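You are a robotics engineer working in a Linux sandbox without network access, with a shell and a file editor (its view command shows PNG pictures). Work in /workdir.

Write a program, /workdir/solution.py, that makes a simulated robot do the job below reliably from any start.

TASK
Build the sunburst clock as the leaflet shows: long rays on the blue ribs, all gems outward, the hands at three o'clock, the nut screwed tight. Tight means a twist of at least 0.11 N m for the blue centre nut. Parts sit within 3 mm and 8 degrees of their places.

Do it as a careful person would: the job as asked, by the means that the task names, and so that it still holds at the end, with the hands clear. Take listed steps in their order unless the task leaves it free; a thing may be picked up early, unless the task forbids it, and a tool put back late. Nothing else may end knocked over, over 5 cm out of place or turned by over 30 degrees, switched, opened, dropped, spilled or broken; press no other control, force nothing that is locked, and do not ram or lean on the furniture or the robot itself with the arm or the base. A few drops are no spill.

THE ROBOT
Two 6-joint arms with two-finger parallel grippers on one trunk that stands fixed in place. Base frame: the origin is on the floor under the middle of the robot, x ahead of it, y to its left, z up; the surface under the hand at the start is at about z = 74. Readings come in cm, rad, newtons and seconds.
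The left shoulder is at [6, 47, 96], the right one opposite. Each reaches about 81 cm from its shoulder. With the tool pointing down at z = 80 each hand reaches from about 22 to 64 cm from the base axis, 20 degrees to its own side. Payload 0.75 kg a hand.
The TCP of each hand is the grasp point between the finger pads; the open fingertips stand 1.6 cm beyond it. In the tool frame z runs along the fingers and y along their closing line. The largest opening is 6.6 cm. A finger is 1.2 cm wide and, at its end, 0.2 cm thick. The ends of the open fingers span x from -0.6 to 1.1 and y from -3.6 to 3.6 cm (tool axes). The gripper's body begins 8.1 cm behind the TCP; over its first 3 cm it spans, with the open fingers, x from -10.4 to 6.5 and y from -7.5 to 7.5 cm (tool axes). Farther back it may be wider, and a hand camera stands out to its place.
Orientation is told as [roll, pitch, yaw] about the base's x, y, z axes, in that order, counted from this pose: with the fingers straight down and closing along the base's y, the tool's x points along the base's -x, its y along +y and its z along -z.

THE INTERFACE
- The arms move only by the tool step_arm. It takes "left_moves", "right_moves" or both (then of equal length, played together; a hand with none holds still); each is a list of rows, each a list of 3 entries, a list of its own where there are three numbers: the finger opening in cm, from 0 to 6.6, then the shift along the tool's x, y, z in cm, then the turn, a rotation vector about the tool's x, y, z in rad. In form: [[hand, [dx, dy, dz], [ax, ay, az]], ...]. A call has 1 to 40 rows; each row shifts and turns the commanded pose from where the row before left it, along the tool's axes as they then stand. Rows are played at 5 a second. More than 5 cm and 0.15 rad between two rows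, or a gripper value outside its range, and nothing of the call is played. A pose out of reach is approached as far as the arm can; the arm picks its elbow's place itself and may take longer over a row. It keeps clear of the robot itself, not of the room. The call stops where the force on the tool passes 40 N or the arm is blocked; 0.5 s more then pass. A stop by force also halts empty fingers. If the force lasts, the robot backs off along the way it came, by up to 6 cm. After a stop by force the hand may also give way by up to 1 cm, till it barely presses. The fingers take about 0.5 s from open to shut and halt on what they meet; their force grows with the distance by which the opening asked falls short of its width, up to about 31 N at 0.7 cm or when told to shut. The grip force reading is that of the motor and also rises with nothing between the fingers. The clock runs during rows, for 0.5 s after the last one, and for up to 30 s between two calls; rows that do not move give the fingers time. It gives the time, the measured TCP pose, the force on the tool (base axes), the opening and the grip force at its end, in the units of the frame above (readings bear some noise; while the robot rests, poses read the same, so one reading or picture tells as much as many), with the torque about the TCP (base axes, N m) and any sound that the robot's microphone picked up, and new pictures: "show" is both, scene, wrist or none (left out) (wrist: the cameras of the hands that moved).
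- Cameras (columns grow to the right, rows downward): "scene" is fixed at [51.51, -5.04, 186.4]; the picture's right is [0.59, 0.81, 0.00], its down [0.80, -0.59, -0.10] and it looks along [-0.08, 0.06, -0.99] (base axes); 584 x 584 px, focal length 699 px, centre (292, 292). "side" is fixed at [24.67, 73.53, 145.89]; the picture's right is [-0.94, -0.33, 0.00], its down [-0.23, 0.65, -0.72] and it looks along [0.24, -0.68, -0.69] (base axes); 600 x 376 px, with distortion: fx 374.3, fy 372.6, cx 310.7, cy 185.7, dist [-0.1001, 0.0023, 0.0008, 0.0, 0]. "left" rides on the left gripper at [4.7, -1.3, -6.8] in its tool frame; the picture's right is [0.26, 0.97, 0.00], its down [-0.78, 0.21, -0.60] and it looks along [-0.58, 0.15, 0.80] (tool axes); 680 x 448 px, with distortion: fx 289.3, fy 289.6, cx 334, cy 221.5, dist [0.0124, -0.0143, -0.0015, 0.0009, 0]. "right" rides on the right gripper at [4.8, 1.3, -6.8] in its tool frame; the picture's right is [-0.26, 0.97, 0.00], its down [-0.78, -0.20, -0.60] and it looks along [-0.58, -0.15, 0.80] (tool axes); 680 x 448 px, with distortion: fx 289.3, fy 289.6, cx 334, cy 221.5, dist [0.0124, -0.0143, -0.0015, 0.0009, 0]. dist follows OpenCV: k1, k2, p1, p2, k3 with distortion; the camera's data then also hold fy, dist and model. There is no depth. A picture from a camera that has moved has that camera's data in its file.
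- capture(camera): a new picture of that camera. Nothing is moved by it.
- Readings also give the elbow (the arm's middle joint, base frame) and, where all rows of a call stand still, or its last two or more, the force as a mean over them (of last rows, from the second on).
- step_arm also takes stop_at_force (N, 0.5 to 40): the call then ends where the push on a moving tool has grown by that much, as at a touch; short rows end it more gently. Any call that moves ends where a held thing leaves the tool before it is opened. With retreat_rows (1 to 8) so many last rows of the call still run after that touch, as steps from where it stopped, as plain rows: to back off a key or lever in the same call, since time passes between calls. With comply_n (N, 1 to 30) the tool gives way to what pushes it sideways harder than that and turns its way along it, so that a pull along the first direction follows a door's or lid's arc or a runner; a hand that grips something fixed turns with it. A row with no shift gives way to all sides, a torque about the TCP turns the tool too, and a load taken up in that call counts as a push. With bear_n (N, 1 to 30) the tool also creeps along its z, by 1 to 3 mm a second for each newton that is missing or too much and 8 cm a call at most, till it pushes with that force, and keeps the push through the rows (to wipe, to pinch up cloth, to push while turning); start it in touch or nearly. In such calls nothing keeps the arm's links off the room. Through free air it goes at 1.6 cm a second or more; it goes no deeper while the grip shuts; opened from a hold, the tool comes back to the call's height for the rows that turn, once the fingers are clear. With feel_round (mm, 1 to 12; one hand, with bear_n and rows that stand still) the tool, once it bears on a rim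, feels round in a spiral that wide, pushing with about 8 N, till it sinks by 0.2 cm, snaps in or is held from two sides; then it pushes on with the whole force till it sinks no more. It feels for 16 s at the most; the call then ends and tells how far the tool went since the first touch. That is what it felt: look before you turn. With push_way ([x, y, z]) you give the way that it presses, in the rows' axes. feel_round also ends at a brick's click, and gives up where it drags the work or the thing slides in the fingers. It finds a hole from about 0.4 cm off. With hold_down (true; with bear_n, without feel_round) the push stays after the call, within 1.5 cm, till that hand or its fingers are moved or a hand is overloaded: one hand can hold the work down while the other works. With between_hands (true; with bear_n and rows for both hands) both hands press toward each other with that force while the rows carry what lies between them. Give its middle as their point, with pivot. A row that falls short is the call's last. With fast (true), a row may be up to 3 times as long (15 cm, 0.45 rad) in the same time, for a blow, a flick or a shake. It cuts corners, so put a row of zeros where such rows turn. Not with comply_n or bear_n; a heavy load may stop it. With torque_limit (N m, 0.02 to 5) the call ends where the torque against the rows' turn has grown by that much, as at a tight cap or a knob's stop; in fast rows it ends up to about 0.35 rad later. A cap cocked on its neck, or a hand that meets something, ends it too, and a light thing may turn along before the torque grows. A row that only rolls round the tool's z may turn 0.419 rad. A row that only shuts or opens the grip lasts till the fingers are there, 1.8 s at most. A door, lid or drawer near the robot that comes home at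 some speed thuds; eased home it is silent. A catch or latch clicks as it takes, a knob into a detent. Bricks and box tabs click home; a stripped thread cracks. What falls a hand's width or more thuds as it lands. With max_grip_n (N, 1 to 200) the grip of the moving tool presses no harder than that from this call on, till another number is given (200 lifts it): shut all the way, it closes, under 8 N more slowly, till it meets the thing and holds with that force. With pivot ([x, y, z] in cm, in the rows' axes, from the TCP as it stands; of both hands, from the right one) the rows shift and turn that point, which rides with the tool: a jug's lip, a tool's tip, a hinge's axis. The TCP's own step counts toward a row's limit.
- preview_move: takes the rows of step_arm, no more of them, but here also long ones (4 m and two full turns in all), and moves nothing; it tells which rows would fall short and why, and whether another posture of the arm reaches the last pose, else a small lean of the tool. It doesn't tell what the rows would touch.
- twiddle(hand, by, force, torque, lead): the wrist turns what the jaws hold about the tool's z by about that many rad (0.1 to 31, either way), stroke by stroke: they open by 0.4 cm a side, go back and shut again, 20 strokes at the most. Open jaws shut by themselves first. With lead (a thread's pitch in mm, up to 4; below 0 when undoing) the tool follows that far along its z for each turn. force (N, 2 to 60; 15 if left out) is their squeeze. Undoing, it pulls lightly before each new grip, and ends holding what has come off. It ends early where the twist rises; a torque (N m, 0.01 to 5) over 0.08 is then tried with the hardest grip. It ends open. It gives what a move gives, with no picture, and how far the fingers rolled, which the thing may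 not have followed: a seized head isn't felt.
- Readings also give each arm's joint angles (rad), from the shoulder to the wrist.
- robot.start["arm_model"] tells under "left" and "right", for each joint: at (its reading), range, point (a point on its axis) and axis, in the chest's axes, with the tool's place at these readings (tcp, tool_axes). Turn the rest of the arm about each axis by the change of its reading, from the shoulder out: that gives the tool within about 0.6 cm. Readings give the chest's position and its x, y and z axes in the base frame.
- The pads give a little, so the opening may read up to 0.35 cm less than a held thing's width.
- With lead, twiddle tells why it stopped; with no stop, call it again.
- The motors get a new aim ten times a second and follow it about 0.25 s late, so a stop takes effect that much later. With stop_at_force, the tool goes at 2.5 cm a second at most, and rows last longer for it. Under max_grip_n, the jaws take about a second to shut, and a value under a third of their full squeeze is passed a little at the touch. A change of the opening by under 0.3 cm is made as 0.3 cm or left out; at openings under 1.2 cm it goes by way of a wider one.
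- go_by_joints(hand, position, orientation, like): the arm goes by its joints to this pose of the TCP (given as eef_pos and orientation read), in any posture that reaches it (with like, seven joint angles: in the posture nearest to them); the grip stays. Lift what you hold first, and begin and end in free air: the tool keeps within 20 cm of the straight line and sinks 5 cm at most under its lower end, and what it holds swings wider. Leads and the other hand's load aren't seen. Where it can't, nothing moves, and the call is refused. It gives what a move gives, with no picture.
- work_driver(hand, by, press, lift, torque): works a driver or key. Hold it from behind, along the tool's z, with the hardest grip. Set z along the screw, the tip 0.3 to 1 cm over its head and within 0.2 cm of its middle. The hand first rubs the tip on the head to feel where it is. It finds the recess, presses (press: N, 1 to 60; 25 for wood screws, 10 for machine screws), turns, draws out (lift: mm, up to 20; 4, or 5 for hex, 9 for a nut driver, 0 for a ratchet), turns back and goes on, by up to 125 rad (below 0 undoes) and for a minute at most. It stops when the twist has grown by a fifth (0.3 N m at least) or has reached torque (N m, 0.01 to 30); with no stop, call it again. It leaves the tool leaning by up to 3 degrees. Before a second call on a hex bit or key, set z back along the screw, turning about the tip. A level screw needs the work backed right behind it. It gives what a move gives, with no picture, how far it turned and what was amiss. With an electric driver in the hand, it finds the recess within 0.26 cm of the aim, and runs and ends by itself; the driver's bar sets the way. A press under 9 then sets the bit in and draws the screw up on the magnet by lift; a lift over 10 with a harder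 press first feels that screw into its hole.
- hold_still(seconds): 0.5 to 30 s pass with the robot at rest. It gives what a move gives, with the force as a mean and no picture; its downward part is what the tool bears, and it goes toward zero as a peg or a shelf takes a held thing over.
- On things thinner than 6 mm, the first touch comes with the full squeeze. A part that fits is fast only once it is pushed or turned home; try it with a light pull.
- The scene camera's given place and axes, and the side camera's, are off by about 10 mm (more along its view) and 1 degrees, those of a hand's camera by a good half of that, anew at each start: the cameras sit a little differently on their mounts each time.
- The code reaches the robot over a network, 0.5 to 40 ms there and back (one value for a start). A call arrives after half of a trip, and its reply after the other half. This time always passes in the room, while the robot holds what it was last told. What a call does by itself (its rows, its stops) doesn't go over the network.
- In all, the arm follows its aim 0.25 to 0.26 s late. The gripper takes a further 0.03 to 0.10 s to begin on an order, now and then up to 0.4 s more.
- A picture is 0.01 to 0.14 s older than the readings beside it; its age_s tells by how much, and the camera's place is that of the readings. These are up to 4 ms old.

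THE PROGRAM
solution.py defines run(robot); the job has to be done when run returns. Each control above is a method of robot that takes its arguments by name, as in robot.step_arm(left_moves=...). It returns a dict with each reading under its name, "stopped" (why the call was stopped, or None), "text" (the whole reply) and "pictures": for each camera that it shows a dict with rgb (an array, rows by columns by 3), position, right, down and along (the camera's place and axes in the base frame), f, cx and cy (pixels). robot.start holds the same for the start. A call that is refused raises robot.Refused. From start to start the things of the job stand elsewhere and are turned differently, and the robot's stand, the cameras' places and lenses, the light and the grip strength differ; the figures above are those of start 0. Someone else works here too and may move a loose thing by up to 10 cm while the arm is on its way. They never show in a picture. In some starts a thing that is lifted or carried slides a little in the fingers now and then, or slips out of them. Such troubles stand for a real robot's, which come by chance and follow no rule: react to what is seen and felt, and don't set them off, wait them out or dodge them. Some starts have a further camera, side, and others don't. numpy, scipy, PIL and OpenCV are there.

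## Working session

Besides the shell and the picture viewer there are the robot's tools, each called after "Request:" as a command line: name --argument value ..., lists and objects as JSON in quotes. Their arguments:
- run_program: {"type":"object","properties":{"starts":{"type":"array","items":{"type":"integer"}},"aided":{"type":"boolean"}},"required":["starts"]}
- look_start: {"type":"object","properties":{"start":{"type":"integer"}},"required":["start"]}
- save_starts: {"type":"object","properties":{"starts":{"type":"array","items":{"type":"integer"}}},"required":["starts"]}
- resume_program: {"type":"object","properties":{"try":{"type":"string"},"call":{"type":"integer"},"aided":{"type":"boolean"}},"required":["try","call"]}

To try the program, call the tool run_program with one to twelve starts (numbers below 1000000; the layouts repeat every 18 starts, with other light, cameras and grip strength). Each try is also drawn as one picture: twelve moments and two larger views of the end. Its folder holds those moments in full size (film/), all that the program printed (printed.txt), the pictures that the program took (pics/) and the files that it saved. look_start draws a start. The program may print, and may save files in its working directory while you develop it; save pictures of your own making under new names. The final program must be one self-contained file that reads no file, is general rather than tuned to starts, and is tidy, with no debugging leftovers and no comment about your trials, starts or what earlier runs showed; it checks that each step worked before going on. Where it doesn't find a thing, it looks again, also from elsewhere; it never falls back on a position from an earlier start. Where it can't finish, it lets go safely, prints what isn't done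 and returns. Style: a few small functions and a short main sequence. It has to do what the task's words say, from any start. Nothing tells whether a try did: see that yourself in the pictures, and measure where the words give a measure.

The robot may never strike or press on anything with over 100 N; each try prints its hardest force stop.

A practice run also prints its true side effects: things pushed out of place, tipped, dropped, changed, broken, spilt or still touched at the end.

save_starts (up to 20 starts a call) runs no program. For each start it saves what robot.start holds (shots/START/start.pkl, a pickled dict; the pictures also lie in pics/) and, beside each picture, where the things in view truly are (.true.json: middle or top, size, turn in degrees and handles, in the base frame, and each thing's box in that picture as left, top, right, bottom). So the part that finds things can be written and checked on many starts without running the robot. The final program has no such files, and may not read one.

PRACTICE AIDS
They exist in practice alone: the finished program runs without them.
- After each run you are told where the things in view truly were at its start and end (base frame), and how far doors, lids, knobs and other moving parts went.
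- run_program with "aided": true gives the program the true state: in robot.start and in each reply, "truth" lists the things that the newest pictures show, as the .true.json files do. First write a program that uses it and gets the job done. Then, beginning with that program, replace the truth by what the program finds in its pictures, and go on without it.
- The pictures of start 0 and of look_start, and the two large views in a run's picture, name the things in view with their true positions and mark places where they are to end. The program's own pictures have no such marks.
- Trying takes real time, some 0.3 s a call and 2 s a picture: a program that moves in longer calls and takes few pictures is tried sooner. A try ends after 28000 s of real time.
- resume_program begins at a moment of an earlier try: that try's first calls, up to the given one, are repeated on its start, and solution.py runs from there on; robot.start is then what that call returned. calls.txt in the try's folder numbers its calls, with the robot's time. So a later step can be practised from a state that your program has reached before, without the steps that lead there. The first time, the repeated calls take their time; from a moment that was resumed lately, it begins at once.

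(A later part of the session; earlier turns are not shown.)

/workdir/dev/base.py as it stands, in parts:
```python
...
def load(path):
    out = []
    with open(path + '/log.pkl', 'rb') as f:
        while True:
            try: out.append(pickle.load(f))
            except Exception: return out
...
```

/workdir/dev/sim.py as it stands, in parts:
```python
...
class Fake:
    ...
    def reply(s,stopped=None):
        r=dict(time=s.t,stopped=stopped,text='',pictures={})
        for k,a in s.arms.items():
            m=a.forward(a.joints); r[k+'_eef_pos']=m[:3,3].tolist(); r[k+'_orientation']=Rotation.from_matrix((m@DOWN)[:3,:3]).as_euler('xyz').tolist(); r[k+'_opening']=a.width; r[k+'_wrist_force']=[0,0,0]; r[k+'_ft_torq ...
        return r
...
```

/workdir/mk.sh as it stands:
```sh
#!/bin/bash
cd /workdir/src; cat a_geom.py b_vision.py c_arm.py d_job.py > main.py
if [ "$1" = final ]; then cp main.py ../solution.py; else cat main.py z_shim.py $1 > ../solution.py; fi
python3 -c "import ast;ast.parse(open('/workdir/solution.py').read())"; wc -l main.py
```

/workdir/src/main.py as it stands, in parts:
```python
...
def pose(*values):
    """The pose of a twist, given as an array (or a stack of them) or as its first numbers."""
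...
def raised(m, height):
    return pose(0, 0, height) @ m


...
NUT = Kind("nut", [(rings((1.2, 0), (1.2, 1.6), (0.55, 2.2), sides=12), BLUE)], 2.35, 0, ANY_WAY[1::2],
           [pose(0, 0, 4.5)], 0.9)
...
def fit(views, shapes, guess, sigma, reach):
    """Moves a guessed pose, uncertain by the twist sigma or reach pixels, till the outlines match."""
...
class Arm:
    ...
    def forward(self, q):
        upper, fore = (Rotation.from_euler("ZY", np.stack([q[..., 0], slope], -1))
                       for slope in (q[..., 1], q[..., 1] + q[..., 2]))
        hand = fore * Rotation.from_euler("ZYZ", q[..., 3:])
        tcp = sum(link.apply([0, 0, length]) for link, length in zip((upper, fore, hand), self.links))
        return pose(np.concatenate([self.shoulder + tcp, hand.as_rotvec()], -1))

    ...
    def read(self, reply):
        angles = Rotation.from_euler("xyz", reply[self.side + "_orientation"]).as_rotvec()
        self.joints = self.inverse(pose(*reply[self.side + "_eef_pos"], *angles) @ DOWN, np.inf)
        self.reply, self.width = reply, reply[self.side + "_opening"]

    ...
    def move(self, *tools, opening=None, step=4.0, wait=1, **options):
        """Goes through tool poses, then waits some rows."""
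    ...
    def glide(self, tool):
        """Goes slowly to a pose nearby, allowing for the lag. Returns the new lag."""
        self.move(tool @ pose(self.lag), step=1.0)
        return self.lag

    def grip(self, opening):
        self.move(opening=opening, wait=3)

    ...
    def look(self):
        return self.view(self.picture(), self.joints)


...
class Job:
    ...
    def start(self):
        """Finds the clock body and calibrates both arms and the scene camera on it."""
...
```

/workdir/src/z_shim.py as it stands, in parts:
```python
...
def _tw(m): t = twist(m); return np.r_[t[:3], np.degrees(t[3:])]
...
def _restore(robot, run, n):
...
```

Request:
resume_program --try "014_start8" --call 390

```text
start 8: the program ran to its end; ended at 882 s after 31 calls; force stops 0; side effects: none; picture: runs/016_start8/film.png
truly, at the start (base frame, cm): long ray middle [49.6, 38.9, 75.8], turned -69.0 degrees; short ray middle [31.1, -32.5, 75.8], turned -43.0 degrees; short ray middle [34.5, -26.5, 75.8], turned -88.0 degrees; long ray middle [53.8, 33.5, 75.8], turned -91.0 degrees; short ray middle [37.1, -20.8, 75.8], turned -68.0 degrees; short ray middle [36.2, -14.9, 75.8], turned -122.0 degrees; long ray middle [53.8, 28.5, 75.8], turned -90.0 degrees; short ray middle [38.4, 43.6, 75.8], turned -87.0 degrees; short ray middle [34.0, 33.9, 75.8], turned 78.0 degrees; long ray middle [54.0, 21.7, 75.8], turned -53.0 degrees; short ray middle [34.5, 28.5, 75.8], turned -92.0 degrees; short ray middle [39.5, 18.6, 75.8], turned 91.0 degrees; clock dial middle [51.0, -22.0, 75.7], turned -84.0 degrees; hour hand middle [54.7, -41.3, 75.0], turned 141.0 degrees; minute hand middle [44.2, -33.5, 75.4], turned -90.0 degrees; blue centre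 nut middle [45.6, 32.3, 76.1], turned 8.0 degrees
truly, at the end (base frame, cm): long ray middle [52.6, 3.4, 77.9], turned -90.0 degrees; short ray middle [36.6, -0.3, 77.9], turned 119.0 degrees; short ray middle [47.4, -3.4, 77.9], turned -151.0 degrees; long ray middle [43.7, 12.6, 77.9], turned -1.0 degrees; short ray middle [39.5, -3.2, 77.9], turned 149.0 degrees; short ray middle [50.3, -0.6, 77.9], turned -121.0 degrees; long ray middle [43.4, -5.6, 77.9], turned 180.0 degrees; short ray middle [47.6, 10.2, 77.9], turned -31.0 degrees; short ray middle [50.4, 7.3, 77.9], turned -61.0 degrees; long ray middle [34.4, 3.6, 77.9], turned 89.0 degrees; short ray middle [39.7, 10.3, 77.9], turned 29.0 degrees; short ray middle [36.8, 7.5, 77.9], turned 59.0 degrees; clock dial middle [43.5, 3.5, 79.0], turned -91.0 degrees; hour hand middle [43.5, 2.2, 80.2], turned 180.0 degrees; minute hand middle [45.7, 3.4, 81.1], turned -93.0 degrees; blue centre nut middle [43.5, 3.5, 83.0], turned 114.0 degrees
1.9 j6 -2.68/-2.67 h 1.67 xy [0.19 0.23] w 2.16 Fz 2.1 T 0.01 t 805.1
1.3 j6 -2.68/-2.67 h 1.27 xy [-0.01  0.06] w 2.16 Fz -0.8 T -0.02 t 806.1
0.9 j6 -2.68/-2.66 h 0.71 xy [-0.05 -0.13] w 2.16 Fz 1.3 T 0.01 t 807.1
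down j6 -2.68/-2.66 h 0.52 xy [-0.09 -0.15] w 2.13 Fz 10.7 T 0.03 t 808.5
s0 j6 -0.92/-0.91 h 0.50 xy [-0.11 -0.14] w 2.13 Fz 4.2 T 0.03 t 811.8
s0 j6 0.83/0.85 h 0.47 xy [-0.08 -0.11] w 2.13 Fz 2.3 T 0.02 t 815.2
s0 j6 2.58/2.60 h 0.42 xy [-0.04 -0.13] w 2.13 Fz 2.4 T 0.02 t 818.5
NUTLOOK 0 [-0.06 -0.16  4.96] 0.84 tool [-0.06 -0.16  6.58] 3.33
regrip j6 -2.64/-2.64 h 0.16 xy [-0.07 -0.17] w 2.29 Fz 0.9 T -0.04 t 830.8
s1 j6 -0.91/-0.89 h 0.13 xy [-0.1  -0.15] w 2.29 Fz 4.7 T 0.05 t 834.2
s1 j6 0.84/0.85 h 0.07 xy [-0.05 -0.12] w 2.29 Fz 7.4 T 0.06 t 837.5
s1 j6 2.58/2.60 h 0.05 xy [-0.07 -0.12] w 2.29 Fz 0.4 T 0.04 t 840.9
NUTLOOK 1 [-0.06 -0.16  4.9 ] 0.77 tool [-0.07 -0.15  6.19] 3.3
regrip j6 -2.65/-2.64 h -0.34 xy [-0.09 -0.08] w 2.26 Fz 0.6 T -0.02 t 852.7
s2 j6 -0.91/-0.89 h -0.29 xy [-0.09 -0.03] w 2.26 Fz 0.0 T 0.0 t 856.1
s2 j6 0.84/0.85 h -0.32 xy [-0.14 -0.04] w 2.26 Fz -0.4 T 0.04 t 859.4
s2 j6 2.58/2.60 h -0.34 xy [-0.13 -0.05] w 2.26 Fz 0.7 T 0.07 t 862.8
NUTLOOK 2 [-0.14 -0.07  4.81] 0.74 tool [-0.14 -0.07  5.84] 3.25
regrip j6 -2.64/-2.64 h -0.31 xy [-0.14 -0.08] w 2.16 Fz 0.3 T -0.01 t 874.0
stop j6 -1.63/-1.63 h -0.33 xy [-0.15 -0.11] w 2.16 Fz 3.3 T -0.04 t 877.2
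1, -43.61, 126.29]
left joints allow a turn about the tool's z of: [4.538, -1.396]
chest position: [0.0, -0.01, 96.02]
chest axes: [[1.0, 0.0, 0.0001], [0.0, 1.0, 0.0], [-0.0001, 0.0, 1.0]]
stopped in row 10 (left hand): the torque grew by the amount asked; the commanded pose is now the measured one
still j6 -1.63/-1.63 h -0.33 xy [-0.15 -0.11] w 2.16 Fz 3.4 T -0.06 t 878.7
NUTLOOK open [-0.17 -0.1   4.82] 0.75 tool [-0.18 -0.11  5.79] 3.25
NUTLOOK end [-0.14 -0.08  4.67] 0.93 tool [-0.28 -0.02 10.75] 3.25
cpu 2 sim 882.0 calls 32
```

```bash
cd /workdir; cat > /tmp/x_nut4.py <<'E'
def _nutlook(job, tag):
    arm = job.active; v = arm.look()
    f = fit([v], NUT.shapes, job.bench.clock @ pose(0, 0, 4.8), (0.2, 0.2, 0.5, 0.02, 0.02, 0.3), 12)
    print('NUTLOOK', tag, _tw(inv(job.bench.clock) @ f.pose)[:3], round(f.support, 2), 'tool', (inv(job.bench.clock) @ arm.tool)[:3, 3], arm.width)
    return f.support
def _run(robot):
    job = _restore(robot, '014_start8', 390); arm = job.active; seat = NUT.seats[0]
    tool = job.bench.clock @ seat @ inv(job.held.pose)
    def say(tag): print(tag, 'j6 %.2f/%.2f' % (arm.joints[5], arm.aim[5]), 'h %.2f' % (arm.tool - tool)[2, 3], 'xy', (arm.tool - tool)[:2, 3], 'w', arm.width, 'Fz', arm.reply['left_wrist_force'][2], 'T', arm.reply['left_ft_torque'][2], 't', arm.reply['time'])
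    for h in (1.9, 1.3, 0.9): lag = arm.glide(raised(tool, h))
    arm.move(raised(arm.aimed, -0.5), step=0.3); say('down')
    def roll(to, dz=0, **k):
        q = arm.aim.copy(); q[5] = to; arm.move(raised(arm.forward(q + arm.offsets), dz), **k)
    try:
        for stroke in range(9):
            roll(2.6, torque_limit=0.13); say(f's{stroke}')
            arm.grip(3.3)
            if _nutlook(job, stroke) < 0.4: return
            roll(2.6 - 10 * np.pi / 6, dz=0.6 - (arm.tool - tool)[2, 3]); arm.grip(0); say('regrip')
    except Mishap as e:
        say('stop'); print(arm.reply['text'][-130:])
    r = robot.hold_still(seconds=1); arm.read(r); say('still')
    for i in range(4):
        q = arm.aim.copy(); q[5] += 0.05; arm.move(arm.forward(q + arm.offsets), wait=3); say('more'); print([l for l in arm.reply['text'].split('\n') if 'sound' in l or 'torque' in l and 'left' in l])
    arm.grip(3.3); _nutlook(job, 'open'); arm.move(raised(arm.tool, 5)); _nutlook(job, 'end')
E
./mk.sh /tmp/x_nut4.py
```

```text
997 main.py
```

Request:
resume_program --try "014_start8" --call 390

```text
start 8: the program ran to its end; ended at 972 s after 50 calls; force stops 0; side effects: none; picture: runs/017_start8/film.png
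truly, at the start (base frame, cm): long ray middle [49.6, 38.9, 75.8], turned -69.0 degrees; short ray middle [31.1, -32.5, 75.8], turned -43.0 degrees; short ray middle [34.5, -26.5, 75.8], turned -88.0 degrees; long ray middle [53.8, 33.5, 75.8], turned -91.0 degrees; short ray middle [37.1, -20.8, 75.8], turned -68.0 degrees; short ray middle [36.2, -14.9, 75.8], turned -122.0 degrees; long ray middle [53.8, 28.5, 75.8], turned -90.0 degrees; short ray middle [38.4, 43.6, 75.8], turned -87.0 degrees; short ray middle [34.0, 33.9, 75.8], turned 78.0 degrees; long ray middle [54.0, 21.7, 75.8], turned -53.0 degrees; short ray middle [34.5, 28.5, 75.8], turned -92.0 degrees; short ray middle [39.5, 18.6, 75.8], turned 91.0 degrees; clock dial middle [51.0, -22.0, 75.7], turned -84.0 degrees; hour hand middle [54.7, -41.3, 75.0], turned 141.0 degrees; minute hand middle [44.2, -33.5, 75.4], turned -90.0 degrees; blue centre nut middle [45.6, 32.3, 76.1], turned 8.0 degrees
truly, at the end (base frame, cm): long ray middle [52.5, 3.6, 77.9], turned -90.0 degrees; short ray middle [36.6, -0.3, 77.9], turned 120.0 degrees; short ray middle [47.3, -3.2, 77.9], turned -150.0 degrees; long ray middle [43.4, 12.7, 77.9], turned 0.0 degrees; short ray middle [39.4, -3.2, 77.9], turned 150.0 degrees; short ray middle [50.2, -0.4, 77.9], turned -120.0 degrees; long ray middle [43.3, -5.5, 77.9], turned 180.0 degrees; short ray middle [47.4, 10.3, 77.9], turned -30.0 degrees; short ray middle [50.2, 7.5, 77.9], turned -60.0 degrees; long ray middle [34.3, 3.7, 77.9], turned 89.0 degrees; short ray middle [39.5, 10.4, 77.9], turned 30.0 degrees; short ray middle [36.6, 7.5, 77.9], turned 60.0 degrees; clock dial middle [43.4, 3.6, 79.0], turned -90.0 degrees; hour hand middle [43.3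, 2.3, 80.2], turned 175.0 degrees; minute hand middle [45.6, 3.4, 81.1], turned -95.0 degrees; blue centre nut middle [43.4, 3.6, 82.6], turned -50.0 degrees
down j6 -2.68/-2.67 h 0.56 xy [-0.08 -0.12] w 2.13 Fz 3.7 T 0.03 t 808.2
s0 j6 2.59/2.60 h 0.41 xy [-0.09 -0.14] w 2.13 Fz 5.5 T 0.03 t 817.5
NUTLOOK 0 [-0.07 -0.17  4.97] 0.8 tool [-0.11 -0.16  6.56] 3.33
regrip j6 -2.64/-2.64 h -0.26 xy [-0.2   0.22] w 2.29 Fz 0.4 T 0.0 t 829.4
s1 j6 2.58/2.60 h -0.31 xy [-0.35  0.01] w 2.26 Fz -3.8 T 0.02 t 837.9
NUTLOOK 1 [-0.1  -0.1   4.88] 0.71 tool [-0.4   0.    5.72] 3.28
regrip j6 -2.65/-2.64 h 1.30 xy [-0.18 -0.05] w 2.29 Fz 0.0 T 0.02 t 849.8
s2 j6 2.59/2.60 h 1.42 xy [-0.23 -0.02] w 2.29 Fz -3.5 T 0.03 t 858.4
NUTLOOK 2 [-0.15 -0.08  4.84] 0.89 tool [-0.23 -0.03  7.54] 3.3
regrip j6 -2.65/-2.64 h 0.51 xy [-0.23  0.05] w 2.16 Fz 0.1 T 0.0 t 870.6
s3 j6 2.59/2.60 h 0.41 xy [-0.23 -0.08] w 2.16 Fz 2.8 T 0.05 t 879.2
NUTLOOK 3 [-0.1  -0.15  4.75] 0.86 tool [-0.24 -0.1   6.55] 3.25
regrip j6 -2.64/-2.64 h 0.10 xy [-0.18  0.28] w 2.29 Fz -0.2 T -0.01 t 891.0
s4 j6 2.58/2.60 h 0.36 xy [-0.35  0.13] w 2.29 Fz -2.2 T 0.07 t 900.8
NUTLOOK 4 [-0.13 -0.07  4.64] 0.81 tool [-0.4   0.12  6.45] 3.28
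regrip j6 -2.64/-2.64 h 0.93 xy [-0.28  0.29] w 2.29 Fz -0.8 T -0.03 t 912.5
s5 j6 2.59/2.60 h 1.24 xy [-0.32  0.21] w 2.26 Fz -4.8 T 0.0 t 921.0
NUTLOOK 5 [-0.14 -0.04  4.58] 0.94 tool [-0.34  0.19  7.36] 3.28
regrip j6 -2.65/-2.64 h 0.33 xy [-0.28  0.34] w 2.18 Fz -0.5 T 0.0 t 932.9
s6 j6 2.58/2.60 h 0.26 xy [-0.55  0.11] w 2.18 Fz 4.2 T 0.03 t 943.1
NUTLOOK 6 [-0.2  -0.03  4.54] 0.82 tool [-0.56  0.1   6.4 ] 3.28
regrip j6 -2.65/-2.64 h 0.43 xy [-0.39  0.41] w 2.21 Fz -0.1 T 0.0 t 954.9
stop j6 0.28/0.28 h 0.90 xy [-0.2   0.28] w 2.18 Fz 0.1 T -0.17 t 962.5
], [0.0, 0.0, 1.0]]
stopped in row 24 (left hand): the torque grew by the amount asked; the commanded pose is now the measured one
still j6 0.26/0.28 h 0.89 xy [-0.21  0.27] w 2.18 Fz 0.9 T -0.07 t 964.0
more j6 0.29/0.33 h 0.88 xy [-0.2   0.26] w 2.18 Fz -0.6 T 0.1 t 965.4
['left_ft_torque: [0.2, 0.21, 0.1]']
more j6 0.34/0.38 h 0.87 xy [-0.18  0.25] w 2.18 Fz 0.0 T 0.09 t 966.7
['left_ft_torque: [0.25, 0.22, 0.09]']
more j6 0.39/0.43 h 0.82 xy [-0.16  0.2 ] w 2.18 Fz -3.9 T 0.12 t 968.0
['left_ft_torque: [-0.37, -0.23, 0.12]']
more j6 0.43/0.48 h 0.82 xy [-0.16  0.2 ] w 2.18 Fz -2.0 T 0.13 t 969.4
['left_ft_torque: [-0.2, -0.23, 0.13]']
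NUTLOOK open [-0.25  0.03  4.49] 0.8 tool [-0.18  0.24  6.98] 3.28
NUTLOOK end [-0.24 -0.    4.54] 0.95 tool [-0.25  0.26 11.88] 3.28
cpu 3 sim 972.2 calls 51
```

```bash
cd /workdir
cd dev; python3 fv.py 4 3 130 130 014_start0 299 301 014_start3 417 014_start14 522 014_start8 hour
```

```text
(no output)
```

View /workdir/pics/m.png

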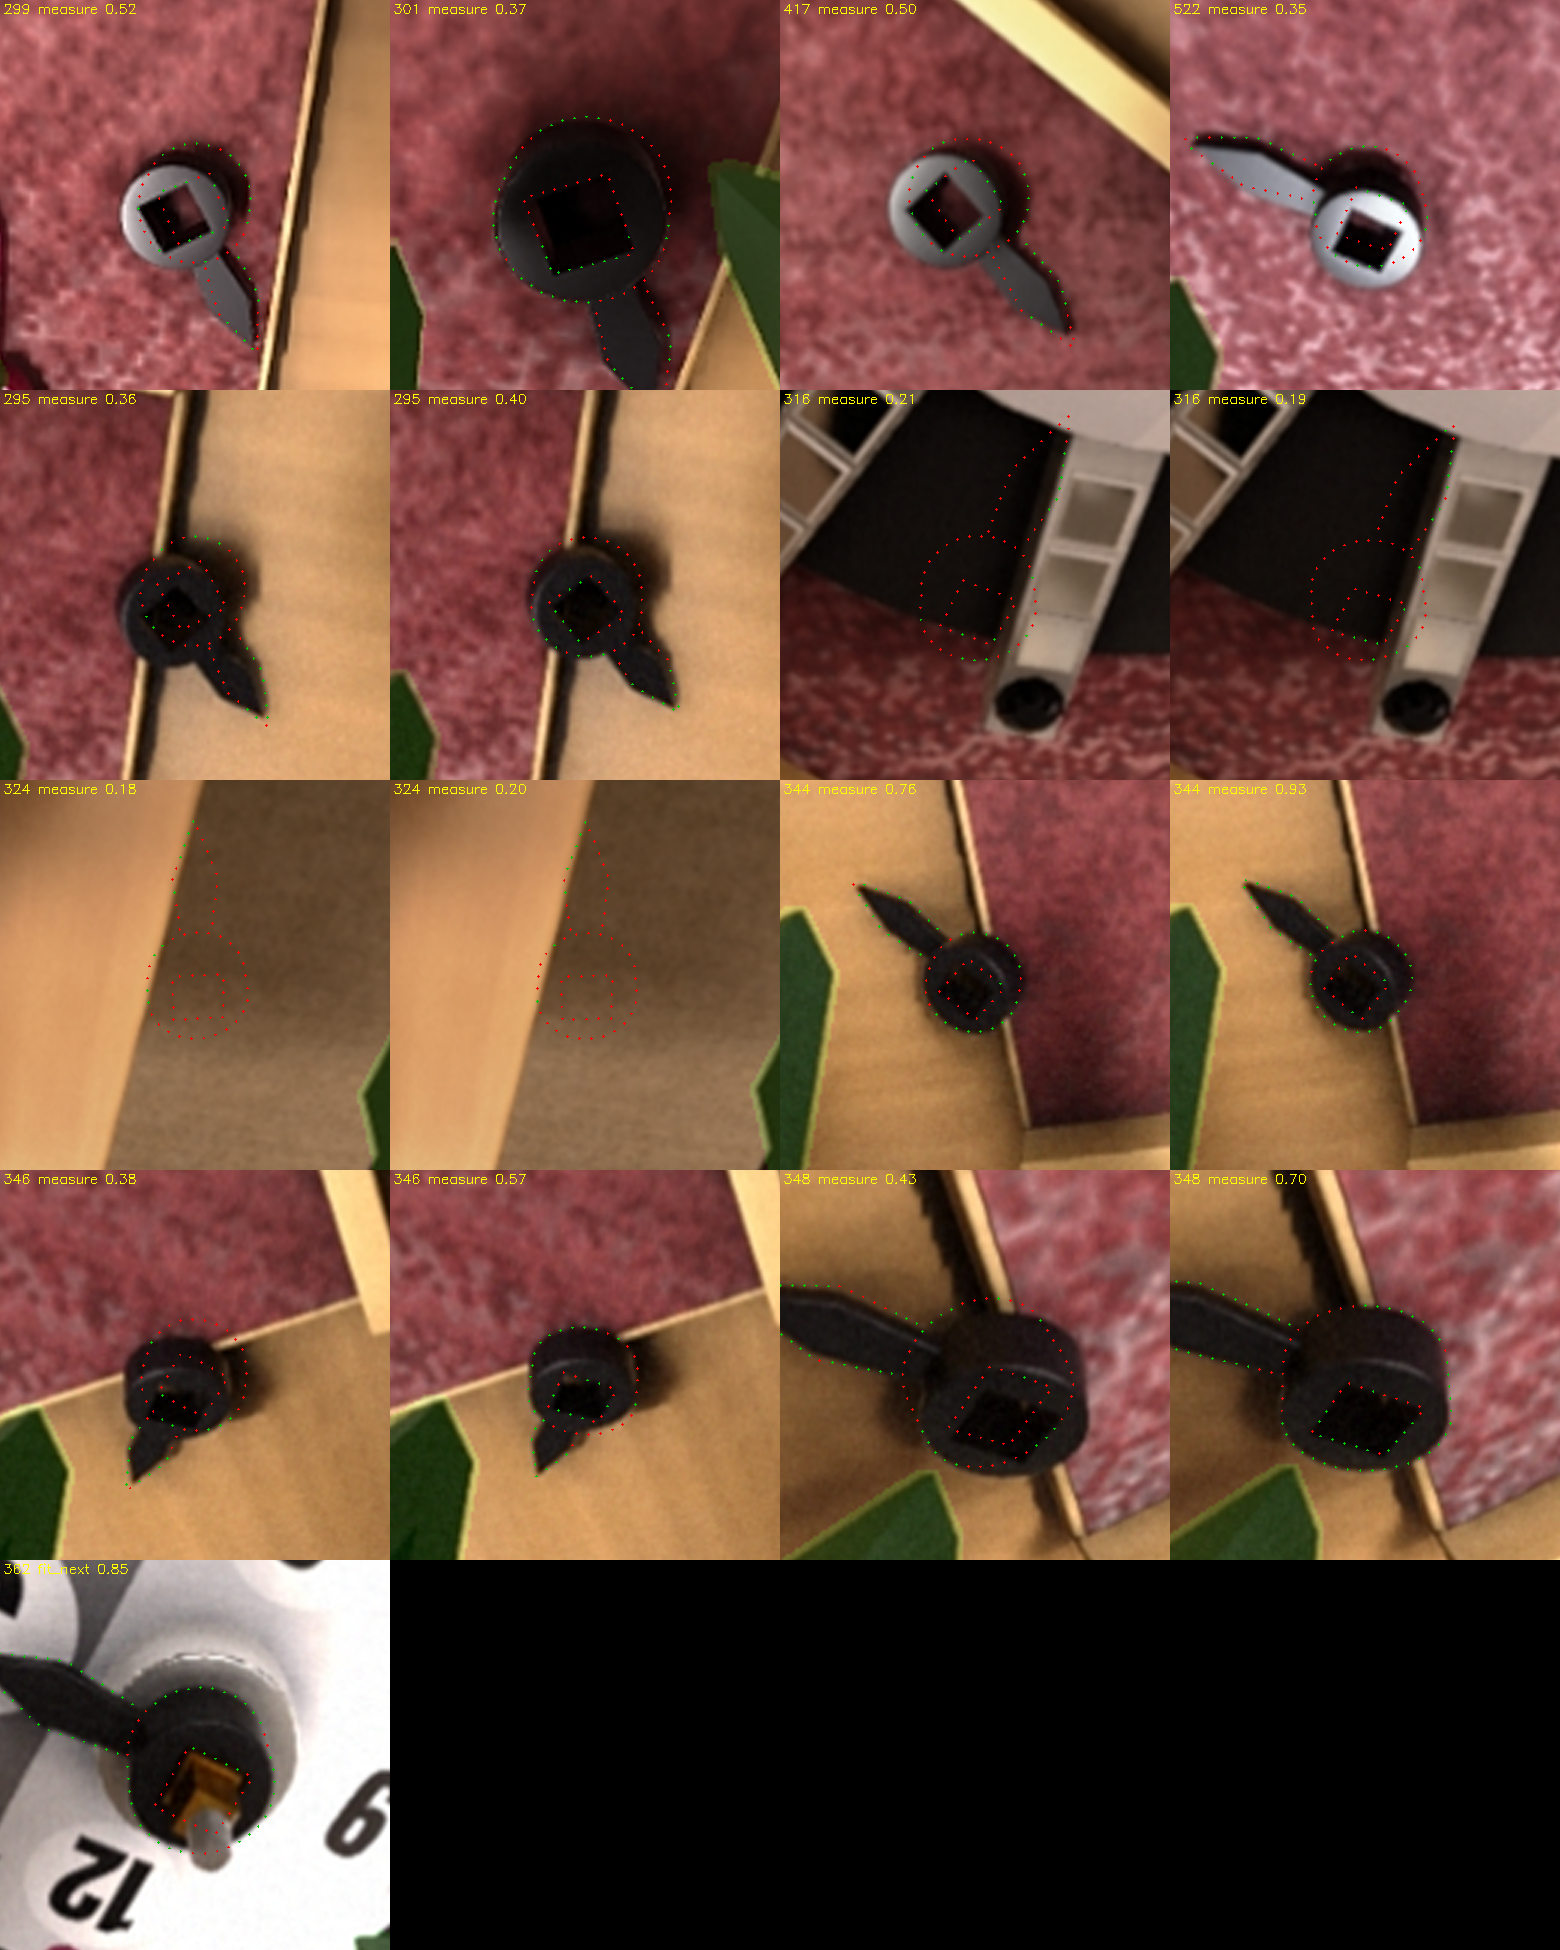

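```bash
cd /workdir/runs; grep -E "NEXT|BUILT|PUT|MISHAP|lower|parts|!!|rebase|located|route" 014_start14/trace.txt | awk '/NEXT dial/{exit} {print}' | grep -v "located\|route\|NEXT" | cut -c1-170
```

```text
[32 65s] parts 0 built nut(51.5,17.2,10) dial(61.0,-34.8,125) minute hand(52.5,-48.3,0) hour hand(62.5,-48.3,0) long ray(56.2,33.2,-30) short ray(37.0,6.7,-130) long ray(
[47 113s] PUT DOWN long ray [43.16  0.62 75.92]
[64 156s]    lower 0.47 span 52.5
[71 169s]    lower -0.10 span 52.5
[74 171s] BUILT long ray 1
[89 209s] PUT DOWN long ray [43.3   0.71 75.92]
[105 248s]    lower -0.08 span 50.1
[108 252s] BUILT long ray 2
[123 291s] PUT DOWN long ray [45.56  3.62 75.92]
[141 337s]    lower 0.61 span 59.0
[147 348s]    lower 0.07 span 58.7
[150 352s] BUILT long ray 3
[164 384s] PUT DOWN long ray [45.75  3.65 75.92]
[179 429s]    lower 0.06 span 59.2
[182 432s] BUILT long ray 4
[195 459s]    lower -0.07 span 53.6
[198 463s] BUILT short ray 5
[211 493s]    lower 0.04 span 53.1
[214 496s] BUILT short ray 6
[227 525s]    lower -0.09 span 59.3
[230 528s] BUILT short ray 7
[243 557s]    lower 0.02 span 56.3
[246 561s] BUILT short ray 8
[259 590s]    lower 0.09 span 58.5
[262 593s] BUILT short ray 9
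[264 604s] !! step_arm None ['left hand out of reach, approached as far as the arm can: row 19 (row 19: joint 5 at its end (1 is at the shoulder); short by 1.9 cm and 0.0
[264 604s]    rebase [13.97 -3.03 17.04  0.67 -1.19 -4.9 ]
[265 604s] MISHAP the short ray is not where it was
[267 607s] !! step_arm None ['left hand out of reach, approached as far as the arm can: row 1 (row 1: joint 5 at its end (1 is at the shoulder); short by 1.5 cm and 0.0 r
[267 607s]    rebase [-1.97  0.36 -3.42 -0.    0.11  0.01]
[269 612s] parts 9 built nut(51.3,17.1,10) dial(61.1,-34.9,125) minute hand(52.3,-48.4,0) hour hand(62.3,-48.4,5) short ray(44.6,18.4,0) short ray(44.6,13.6,-5) short ray
[270 619s] !! step_arm None ['left hand out of reach, approached as far as the arm can: row 27 (row 27: joint 5 at its end (1 is at the shoulder); short by 1.3 cm and 0.0
[270 619s]    rebase [14.13  4.5  16.91  0.29 -0.74  4.23]
[271 619s] MISHAP the short ray is not where it was
[273 622s] !! step_arm None ['left hand out of reach, approached as far as the arm can: row 1 (row 1: joint 5 at its end (1 is at the shoulder); short by 1.6 cm and 0.0 r
[273 622s]    rebase [-2.05 -0.37 -3.25 -0.05  0.05 -0.1 ]
[275 628s] parts 9 built nut(51.3,17.1,10) dial(61.1,-34.9,125) minute hand(52.3,-48.4,0) hour hand(62.3,-48.4,5) short ray(44.6,13.6,-5) short ray(43.8,26.1,-55) short r
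[276 634s] !! step_arm None ['left hand out of reach, approached as far as the arm can: row 19 (row 19: joint 5 at its end (1 is at the shoulder); short by 1.3 cm and 0.0
[276 634s]    rebase [13.36 -2.77 16.96 -0.01 -1.06 -4.  ]
[277 634s] MISHAP the short ray is not where it was
[279 638s] !! step_arm None ['left hand out of reach, approached as far as the arm can: row 1 (row 1: joint 5 at its end (1 is at the shoulder); short by 1.7 cm and 0.0 r
[279 638s]    rebase [-2.11  0.34 -3.38  0.17  0.23  0.01]
[294 666s] parts 9 built nut(51.6,17.4,15) dial(61.1,-34.9,130) minute hand(52.3,-48.4,0) hour hand(62.1,-48.4,0) short ray(55.3,-0.6,90) short ray(59.8,-19.9,-60) short 
[294 666s] MISHAP no hand can take the short ray from where it seems to lie
[298 681s] parts 9 built nut(51.3,17.1,10) dial(61.1,-34.9,125) minute hand(52.3,-48.4,0) hour hand(62.3,-48.4,5) short ray(44.6,13.6,-5) short ray(54.3,3.1,90) short ray
[299 689s] !! step_arm None ['left hand out of reach, approached as far as the arm can: row 27 (row 27: joint 5 at its end (1 is at the shoulder); short by 1.4 cm and 0.0
[299 689s]    rebase [14.27  5.33 16.83  0.46 -0.88  5.44]
[300 689s] MISHAP the short ray is not where it was
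[302 692s] !! step_arm None ['left hand out of reach, approached as far as the arm can: row 1 (row 1: joint 5 at its end (1 is at the shoulder); short by 1.6 cm and 0.0 r
[302 692s]    rebase [-2.37 -0.54 -3.55  0.04  0.11 -0.27]
[304 699s] parts 9 built nut(51.3,17.1,10) dial(61.1,-34.9,125) minute hand(52.3,-48.4,0) hour hand(62.3,-48.4,5) short ray(67.1,-10.9,0) short ray(54.3,3.1,90) short ray
[306 707s] MISHAP the short ray is not where it was
[310 717s] parts 9 built nut(51.3,17.1,10) dial(61.1,-34.9,125) minute hand(52.3,-48.4,0) hour hand(62.3,-48.4,5) short ray(67.1,-10.9,0) short ray(45.8,23.4,125) short r
[328 765s]    lower 0.96 span 57.9
[337 785s]    lower 0.96 span 57.8
[347 809s]    lower 0.94 span 57.8
[353 819s] PUT DOWN short ray [45.77  3.65 75.92]
[367 844s]    lower 0.10 span 58.0
[370 848s] BUILT short ray 10
[370 848s] MISHAP no hand can take the short ray from where it seems to lie
[374 857s] parts 10 built nut(51.4,17.2,10) dial(61.1,-34.8,130) minute hand(52.4,-48.3,0) hour hand(62.4,-48.3,0) short ray(51.9,-1.6,-175) short ray(54.4,-24.1,-90)
[380 880s] MISHAP no hand can take the short ray from where it seems to lie
[397 913s] parts 10 built nut(51.6,17.4,15) dial(61.1,-34.8,130) minute hand(52.4,-48.6,5) hour hand(62.1,-48.6,5) short ray(59.6,-18.3,-60) short ray(63.4,-9.3,0)
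[397 913s] MISHAP no hand can take the short ray from where it seems to lie
[401 927s] parts 10 built nut(51.4,17.2,10) dial(61.1,-34.8,130) minute hand(52.4,-48.3,0) hour hand(62.4,-48.3,0) short ray(51.9,-1.6,-175) short ray(47.4,-3.8,-145)
[426 1004s]    lower 0.18 span 57.9
[429 1008s] BUILT short ray 11
[429 1008s] MISHAP no short ray is to be seen
[433 1019s] parts 10 built nut(51.5,17.1,10) dial(61.0,-34.9,125) minute hand(52.5,-48.2,0) hour hand(62.3,-48.2,0) short ray(44.5,13.6,-5) short ray(47.3,-3.9,-145)
[451 1067s]    lower 0.04 span 58.7
[454 1071s] BUILT short ray 11
[468 1102s] PUT DOWN short ray [42.95  6.42 75.92]
[485 1146s]    lower 0.33 span 58.3
[495 1170s]    lower 0.01 span 59.0
[498 1173s] BUILT short ray 12
```

```bash
cd /workdir/runs; grep -E "BUILT|PUT|MISHAP|lower|parts|!!|rebase|~" 014_start7/trace.txt | cut -c1-200
```

```text
[32 67s] parts 0 built nut(42.4,26.7,15) dial(52.6,-29.0,-100) hour hand(46.9,-48.5,-170) minute hand(41.1,-43.5,0) long ray(50.4,15.2,-175) long ray(53.9,23.5,0) long ray(53.9,18.5,0) short ray(39.6,
[37 95s] MISHAP the long ray is not where it was
[41 106s] parts 0 built nut(42.4,26.7,15) dial(52.6,-29.0,-100) hour hand(46.9,-48.5,-170) minute hand(41.1,-43.5,0) long ray(53.4,8.5,180) long ray(53.9,23.5,0) long ray(53.9,18.5,0) short ray(39.6,-
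[54 135s]    lower 0.15 span 58.6
[57 138s] BUILT long ray 1
[71 170s]    lower 0.08 span 58.0
[74 173s] BUILT long ray 2
[78 186s] route long ray~ [53.14 38.58 74.55] left grip [-0.33  0.    1.5 ] tilt 0 to [-0.  -9.1] [ 43.21  14.24  75.86 -53.02  14.91 -28.98]
[80 190s]       fit measure long ray~ 2 sup 0.95 sc 355 at [53.2  38.65 74.41] moved [-0.07 -0.07 -0.23  0.1  -0.03 -0.29]
[80 190s]       fit measure long ray~ 2 sup 0.94 sc 368 at [53.22 38.68 74.33] moved [-0.09 -0.09 -0.23 -0.67  0.1  -0.36]
[80 190s]    located long ray~ [  53.2    38.65   74.41   -0.04   -0.16 -174.16] tilt 0
[89 207s] PUT DOWN long ray [43.21 14.24 75.58]
[103 241s] PUT DOWN long ray [40.71 14.3  75.58]
[116 264s] PUT DOWN long ray [ 32.41 -18.5   75.58]
[133 305s]    lower 0.47 span 49.3
[142 325s]    lower 0.40 span 49.6
[147 333s]    lower 0.17 span 49.4
[150 336s] BUILT long ray 3
[164 367s] PUT DOWN long ray [ 32.74 -18.55  75.58]
[179 403s]    lower -0.03 span 56.6
[182 406s] BUILT long ray 4
[194 429s]    lower 0.24 span 53.2
[197 432s] BUILT short ray 5
[211 461s]    lower -0.05 span 56.5
[214 464s] BUILT short ray 6
[216 472s] MISHAP the short ray is not where it was
[220 481s] parts 6 built nut(42.4,26.5,15) dial(52.7,-29.2,-105) minute hand(41.2,-43.5,0) hour hand(46.9,-48.5,-165) short ray(34.4,23.5,0) short ray(33.9,-29.5,-95) short ray(30.7,16.8,20) short ray
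[234 509s]    lower 0.04 span 50.3
[237 512s] BUILT short ray 7
[250 537s]    lower -0.01 span 41.9
[253 540s] BUILT short ray 8
[253 540s] MISHAP no hand can take the short ray from where it seems to lie
[257 551s] parts 8 built nut(42.2,26.6,15) dial(52.5,-29.1,-100) minute hand(41.2,-43.4,0) hour hand(47.0,-48.4,-165) short ray(34.5,23.6,0) short ray(30.7,16.9,20) short ray(26.5,36.1,65) short ray(5
[269 579s]    lower 0.16 span 56.3
[272 582s] BUILT short ray 9
[285 611s]    lower 0.29 span 56.8
[288 614s] BUILT short ray 10
[295 632s] MISHAP no hand can take the short ray from where it seems to lie
[299 640s] parts 10 built nut(42.4,26.7,15) dial(52.7,-29.1,-100) minute hand(41.2,-43.3,0) hour hand(46.9,-48.3,-165) short ray(44.2,7.9,85) short ray(42.4,26.2,-120)
[301 648s] MISHAP the short ray is not where it was
[318 681s] parts 10 built nut(42.2,26.7,25) dial(52.9,-29.1,-100) hour hand(47.2,-48.6,-165) minute hand(41.7,-43.6,0) short ray(44.9,4.4,90) short ray(48.9,-14.8,-60)
[318 681s] MISHAP no hand can take the short ray from where it seems to lie
[322 695s] parts 10 built nut(42.4,26.7,15) dial(52.7,-29.1,-100) minute hand(41.2,-43.3,0) hour hand(46.9,-48.3,-165) short ray(42.4,26.2,-125) short ray(50.7,-13.3,-125)
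[339 736s]    lower -0.05 span 56.8
[342 739s] BUILT short ray 11
[345 755s] MISHAP the long ray is not where it was
[349 764s] parts 10 built nut(42.4,26.5,15) dial(52.6,-29.2,-100) minute hand(41.1,-43.5,0) hour hand(46.9,-48.5,-165) short ray(41.4,3.5,-175) short ray(27.4,37.5,-100)
[353 788s] !! step_arm None ['right hand out of reach, approached as far as the arm can: row 20 (row 20: the arm is stretched; short by 0.3 cm and 0.0 rad)']
[353 788s]    rebase [ 3.03  0.36 18.36  0.03  0.04 -0.67]
[363 816s] MISHAP no short ray is to be seen
[367 824s] parts 10 built nut(42.4,26.5,15) dial(52.6,-29.2,-100) minute hand(41.1,-43.5,0) hour hand(46.9,-48.5,-165) short ray(41.4,3.5,-175) short ray(27.4,37.5,-100)
[381 880s] MISHAP no short ray is to be seen
[398 910s] parts 10 built nut(42.1,26.8,25) dial(52.9,-29.2,-100) hour hand(47.1,-48.7,-165) minute hand(41.6,-43.5,0) short ray(52.1,-11.7,-35) short ray(52.4,-10.5,-30)
[398 910s] MISHAP no hand can take the short ray from where it seems to lie
[402 922s] parts 10 built nut(42.4,26.5,15) dial(52.6,-29.2,-100) minute hand(41.1,-43.5,0) hour hand(46.9,-48.5,-165) short ray(41.4,3.5,-175) short ray(27.4,37.5,-100)
```

```bash
cd /workdir/runs; sed -n 4,32p 014_start7/trace.txt | cut -c1-170; echo; awk '/^\[21[4-6] /' 014_start7/trace.txt | cut -c1-170; python3 - <<'E'
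import pickle
s=pickle.load(open('/workdir/shots/0/start.pkl','rb')); print(s['arm_model']['left']['range'])
E
cd ../dev;  python3 fv.py 3 2.5 200 200 014_start7 35 37 216 91 105 345
```

```text
[32 67s]       fit calibrate clock 1 sup 0.89 sc 689 at [43.4  -7.44 77.95] moved [-1.35 -2.69  0.85 -2.55  3.19  7.09]
[32 67s]       fit calibrate clock 1 sup 0.93 sc 729 at [43.58 -7.4  77.62] moved [-1.17 -2.65  0.52 -3.27  1.55  6.86]
[32 67s]       fit calibrate clock 1 sup 0.74 sc 528 at [44.55 -6.95 77.95] moved [-0.2  -2.2   0.85 -2.67  3.84  7.23]
[32 67s]       fit calibrate clock 1 sup 0.94 sc 694 at [43.85 -6.71 77.53] moved [-0.9  -1.96  0.43 -2.25  2.2   7.32]
[32 67s]       fit calibrate clock 1 sup 0.88 sc 667 at [43.61 -6.15 77.16] moved [-1.14 -1.4   0.06 -4.17  3.53  7.04]
[32 67s]       fit calibrate clock 1 sup 0.95 sc 703 at [43.16 -6.76 77.51] moved [-1.59 -2.01  0.41 -1.53  3.42  6.89]
[32 67s]       fit calibrate clock 1 sup 0.98 sc 807 at [42.97 -6.91 77.38] moved [-1.78 -2.16  0.28 -3.39  4.11  6.89]
[32 67s]       fit calibrate clock 1 sup 0.96 sc 707 at [43.17 -5.69 77.23] moved [-1.58 -0.94  0.13  2.68  0.34 -3.58]
[32 67s]       fit calibrate clock 1 sup 0.93 sc 664 at [43.35 -5.99 77.19] moved [-1.4  -1.24  0.09  1.3   0.24 -4.12]
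[32 67s]       fit calibrate clock 1 sup 0.80 sc 653 at [42.91 -5.95 77.09] moved [-1.84 -1.2  -0.01  2.93  1.19 -2.79]
[32 67s]       fit calibrate clock 1 sup 0.71 sc 657 at [43.6  -6.07 77.28] moved [-1.15 -1.32  0.18  1.43  0.09 -4.15]
[32 67s]       fit calibrate clock 1 sup 0.68 sc 468 at [44.07 -6.48 77.36] moved [-0.68 -1.73  0.26  0.99  0.49 -4.27]
[32 67s]       fit calibrate clock 1 sup 0.90 sc 666 at [43.6  -5.61 77.27] moved [-1.15 -0.86  0.17  1.87 -1.03 -3.75]
[32 67s]       fit calibrate clock 1 sup 0.77 sc 597 at [43.61 -5.59 77.52] moved [-1.14 -0.84  0.42  1.6  -0.31 -4.  ]
[32 67s] adjust [43.11 -6.55 77.1   0.    0.   -0.56] (array([-0.7 ,  0.08,  0.3 ,  1.82,  0.07,  7.03]), array([ 5.24, -1.06, -7.25])) (array([ 0.05,  0.05, -0.13, -0.36
[32 67s]       fit calibrate clock 1 sup 0.89 sc 698 at [43.07 -6.55 77.22] moved [-0.04 -0.01  0.12  0.65 -0.11  0.17]
[32 67s]       fit calibrate clock 1 sup 0.93 sc 737 at [43.09 -6.53 77.16] moved [-0.02  0.02  0.06  0.29 -0.01 -0.02]
[32 67s]       fit calibrate clock 1 sup 0.76 sc 537 at [43.14 -6.63 77.04] moved [ 0.03 -0.09 -0.05 -0.08 -0.11  0.03]
[32 67s]       fit calibrate clock 1 sup 0.94 sc 702 at [43.12 -6.55 77.08] moved [ 0.01 -0.   -0.02 -0.01  0.04 -0.04]
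[32 67s]       fit calibrate clock 1 sup 0.87 sc 676 at [43.11 -6.58 77.07] moved [-0.   -0.03 -0.03 -0.06  0.06  0.01]
[32 67s]       fit calibrate clock 1 sup 0.95 sc 710 at [43.14 -6.54 77.11] moved [ 0.03  0.01  0.01  0.05  0.34 -0.02]
[32 67s]       fit calibrate clock 1 sup 0.98 sc 816 at [43.13 -6.53 77.09] moved [ 0.01  0.02 -0.01 -0.17  0.44 -0.03]
[32 67s]       fit calibrate clock 1 sup 0.96 sc 710 at [43.11 -6.54 77.08] moved [ 0.    0.01 -0.02  0.12  0.04 -0.01]
[32 67s]       fit calibrate clock 1 sup 0.92 sc 667 at [43.12 -6.54 77.1 ] moved [ 0.01  0.01  0.   -0.08 -0.07  0.04]
[32 67s]       fit calibrate clock 1 sup 0.80 sc 656 at [43.14 -6.56 77.07] moved [ 0.03 -0.02 -0.03 -0.11 -0.11  0.  ]
[32 67s]       fit calibrate clock 1 sup 0.73 sc 656 at [43.11 -6.54 77.1 ] moved [-0.01  0.01  0.01  0.02  0.01 -0.17]
[32 67s]       fit calibrate clock 1 sup 0.69 sc 468 at [43.12 -6.57 77.09] moved [ 0.01 -0.02 -0.    0.07 -0.02  0.02]
[32 67s]       fit calibrate clock 1 sup 0.92 sc 667 at [43.1  -6.54 77.11] moved [-0.02  0.01  0.01 -0.23 -0.22 -0.11]
[32 67s]       fit calibrate clock 1 sup 0.79 sc 598 at [43.1  -6.52 77.17] moved [-0.01  0.03  0.07 -0.55 -0.41 -0.1 ]

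[214 464s]       fit fit_next short ray 1 sup 0.98 sc 303 at [ 49.92 -10.54  77.63] moved [ 0.01 -0.06 -0.05 -0.06 -1.86 -0.41]
[214 464s] BUILT short ray 6
[214 464s] NEXT short ray
[214 464s] route short ray [ 25.36 -26.26  75.58] right grip [-1.83  0.    1.22] tilt 0 to [-3.93 -6.8 ] None
[216 472s]       fit measure long ray 1 sup 0.51 sc 76 at [ 25.34 -27.62  74.52] moved [-0.11 -0.21 -0.05  0.02 -0.05  5.48]
[216 472s]       fit measure long ray 1 sup 0.66 sc 69 at [ 25.51 -27.4   74.66] moved [  0.14  -0.32  -0.92  -7.18 -11.24   2.6 ]
[216 472s]       fit measure long ray 1 sup 0.67 sc 81 at [ 25.33 -27.75  74.56] moved [ 0.23  0.24 -0.01  0.23  0.05  5.53]
[216 472s]       fit measure long ray 1 sup 0.69 sc 84 at [ 25.51 -27.62  74.86] moved [ 0.06  0.37 -0.72  7.29  4.5   4.37]
[216 472s]       fit measure short ray 1 sup 0.40 sc 83 at [ 26.96 -23.45  75.57] moved [-0.01  0.   -0.01 -0.19  0.1  -0.63]
[216 472s]       fit measure short ray 1 sup 0.47 sc 86 at [ 27.   -23.87  75.71] moved [ 0.41  0.04  0.13  1.81  0.09 -0.82]
[216 472s]       fit measure short ray 1 sup 0.35 sc 57 at [ 26.96 -23.33  75.56] moved [ 0.13 -0.   -0.02  0.01  0.08 -0.36]
[216 472s]       fit measure short ray 1 sup 0.34 sc 55 at [ 26.98 -23.63  75.73] moved [-0.18 -0.02  0.15  0.74 -4.16 -1.14]
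[216 472s]       fit gem_showing gem 1 sup 0.30 sc 8 at [ 25.36 -27.55  74.53] moved [ 0.08 -0.01  0.01 -0.   -0.01  0.05]
[216 472s]       fit gem_showing gem 1 sup 0.00 sc -4 at [ 25.33 -27.75  74.56] moved [ 0. -0.  0.  0.  0.  0.]
[216 472s]       fit gem_showing gem 1 sup 0.20 sc 9 at [ 26.92 -23.49  75.56] moved [ 0.04 -0.04 -0.01 -0.05 -0.1  -0.13]
[216 472s]       fit gem_showing gem 1 sup 0.05 sc -7 at [ 26.93 -23.32  75.57] moved [ 0.01  0.03  0.01  0.09 -0.09  0.12]
[216 472s] MISHAP the short ray is not where it was
[[-3.05433, 3.05433], [-1.81514, 1.22173], [0.0, 0.0], [0.03491, 3.10669], [-3.05433, 3.05433], [-1.8326, 2.19911], [-3.05433, 3.05433]]
```

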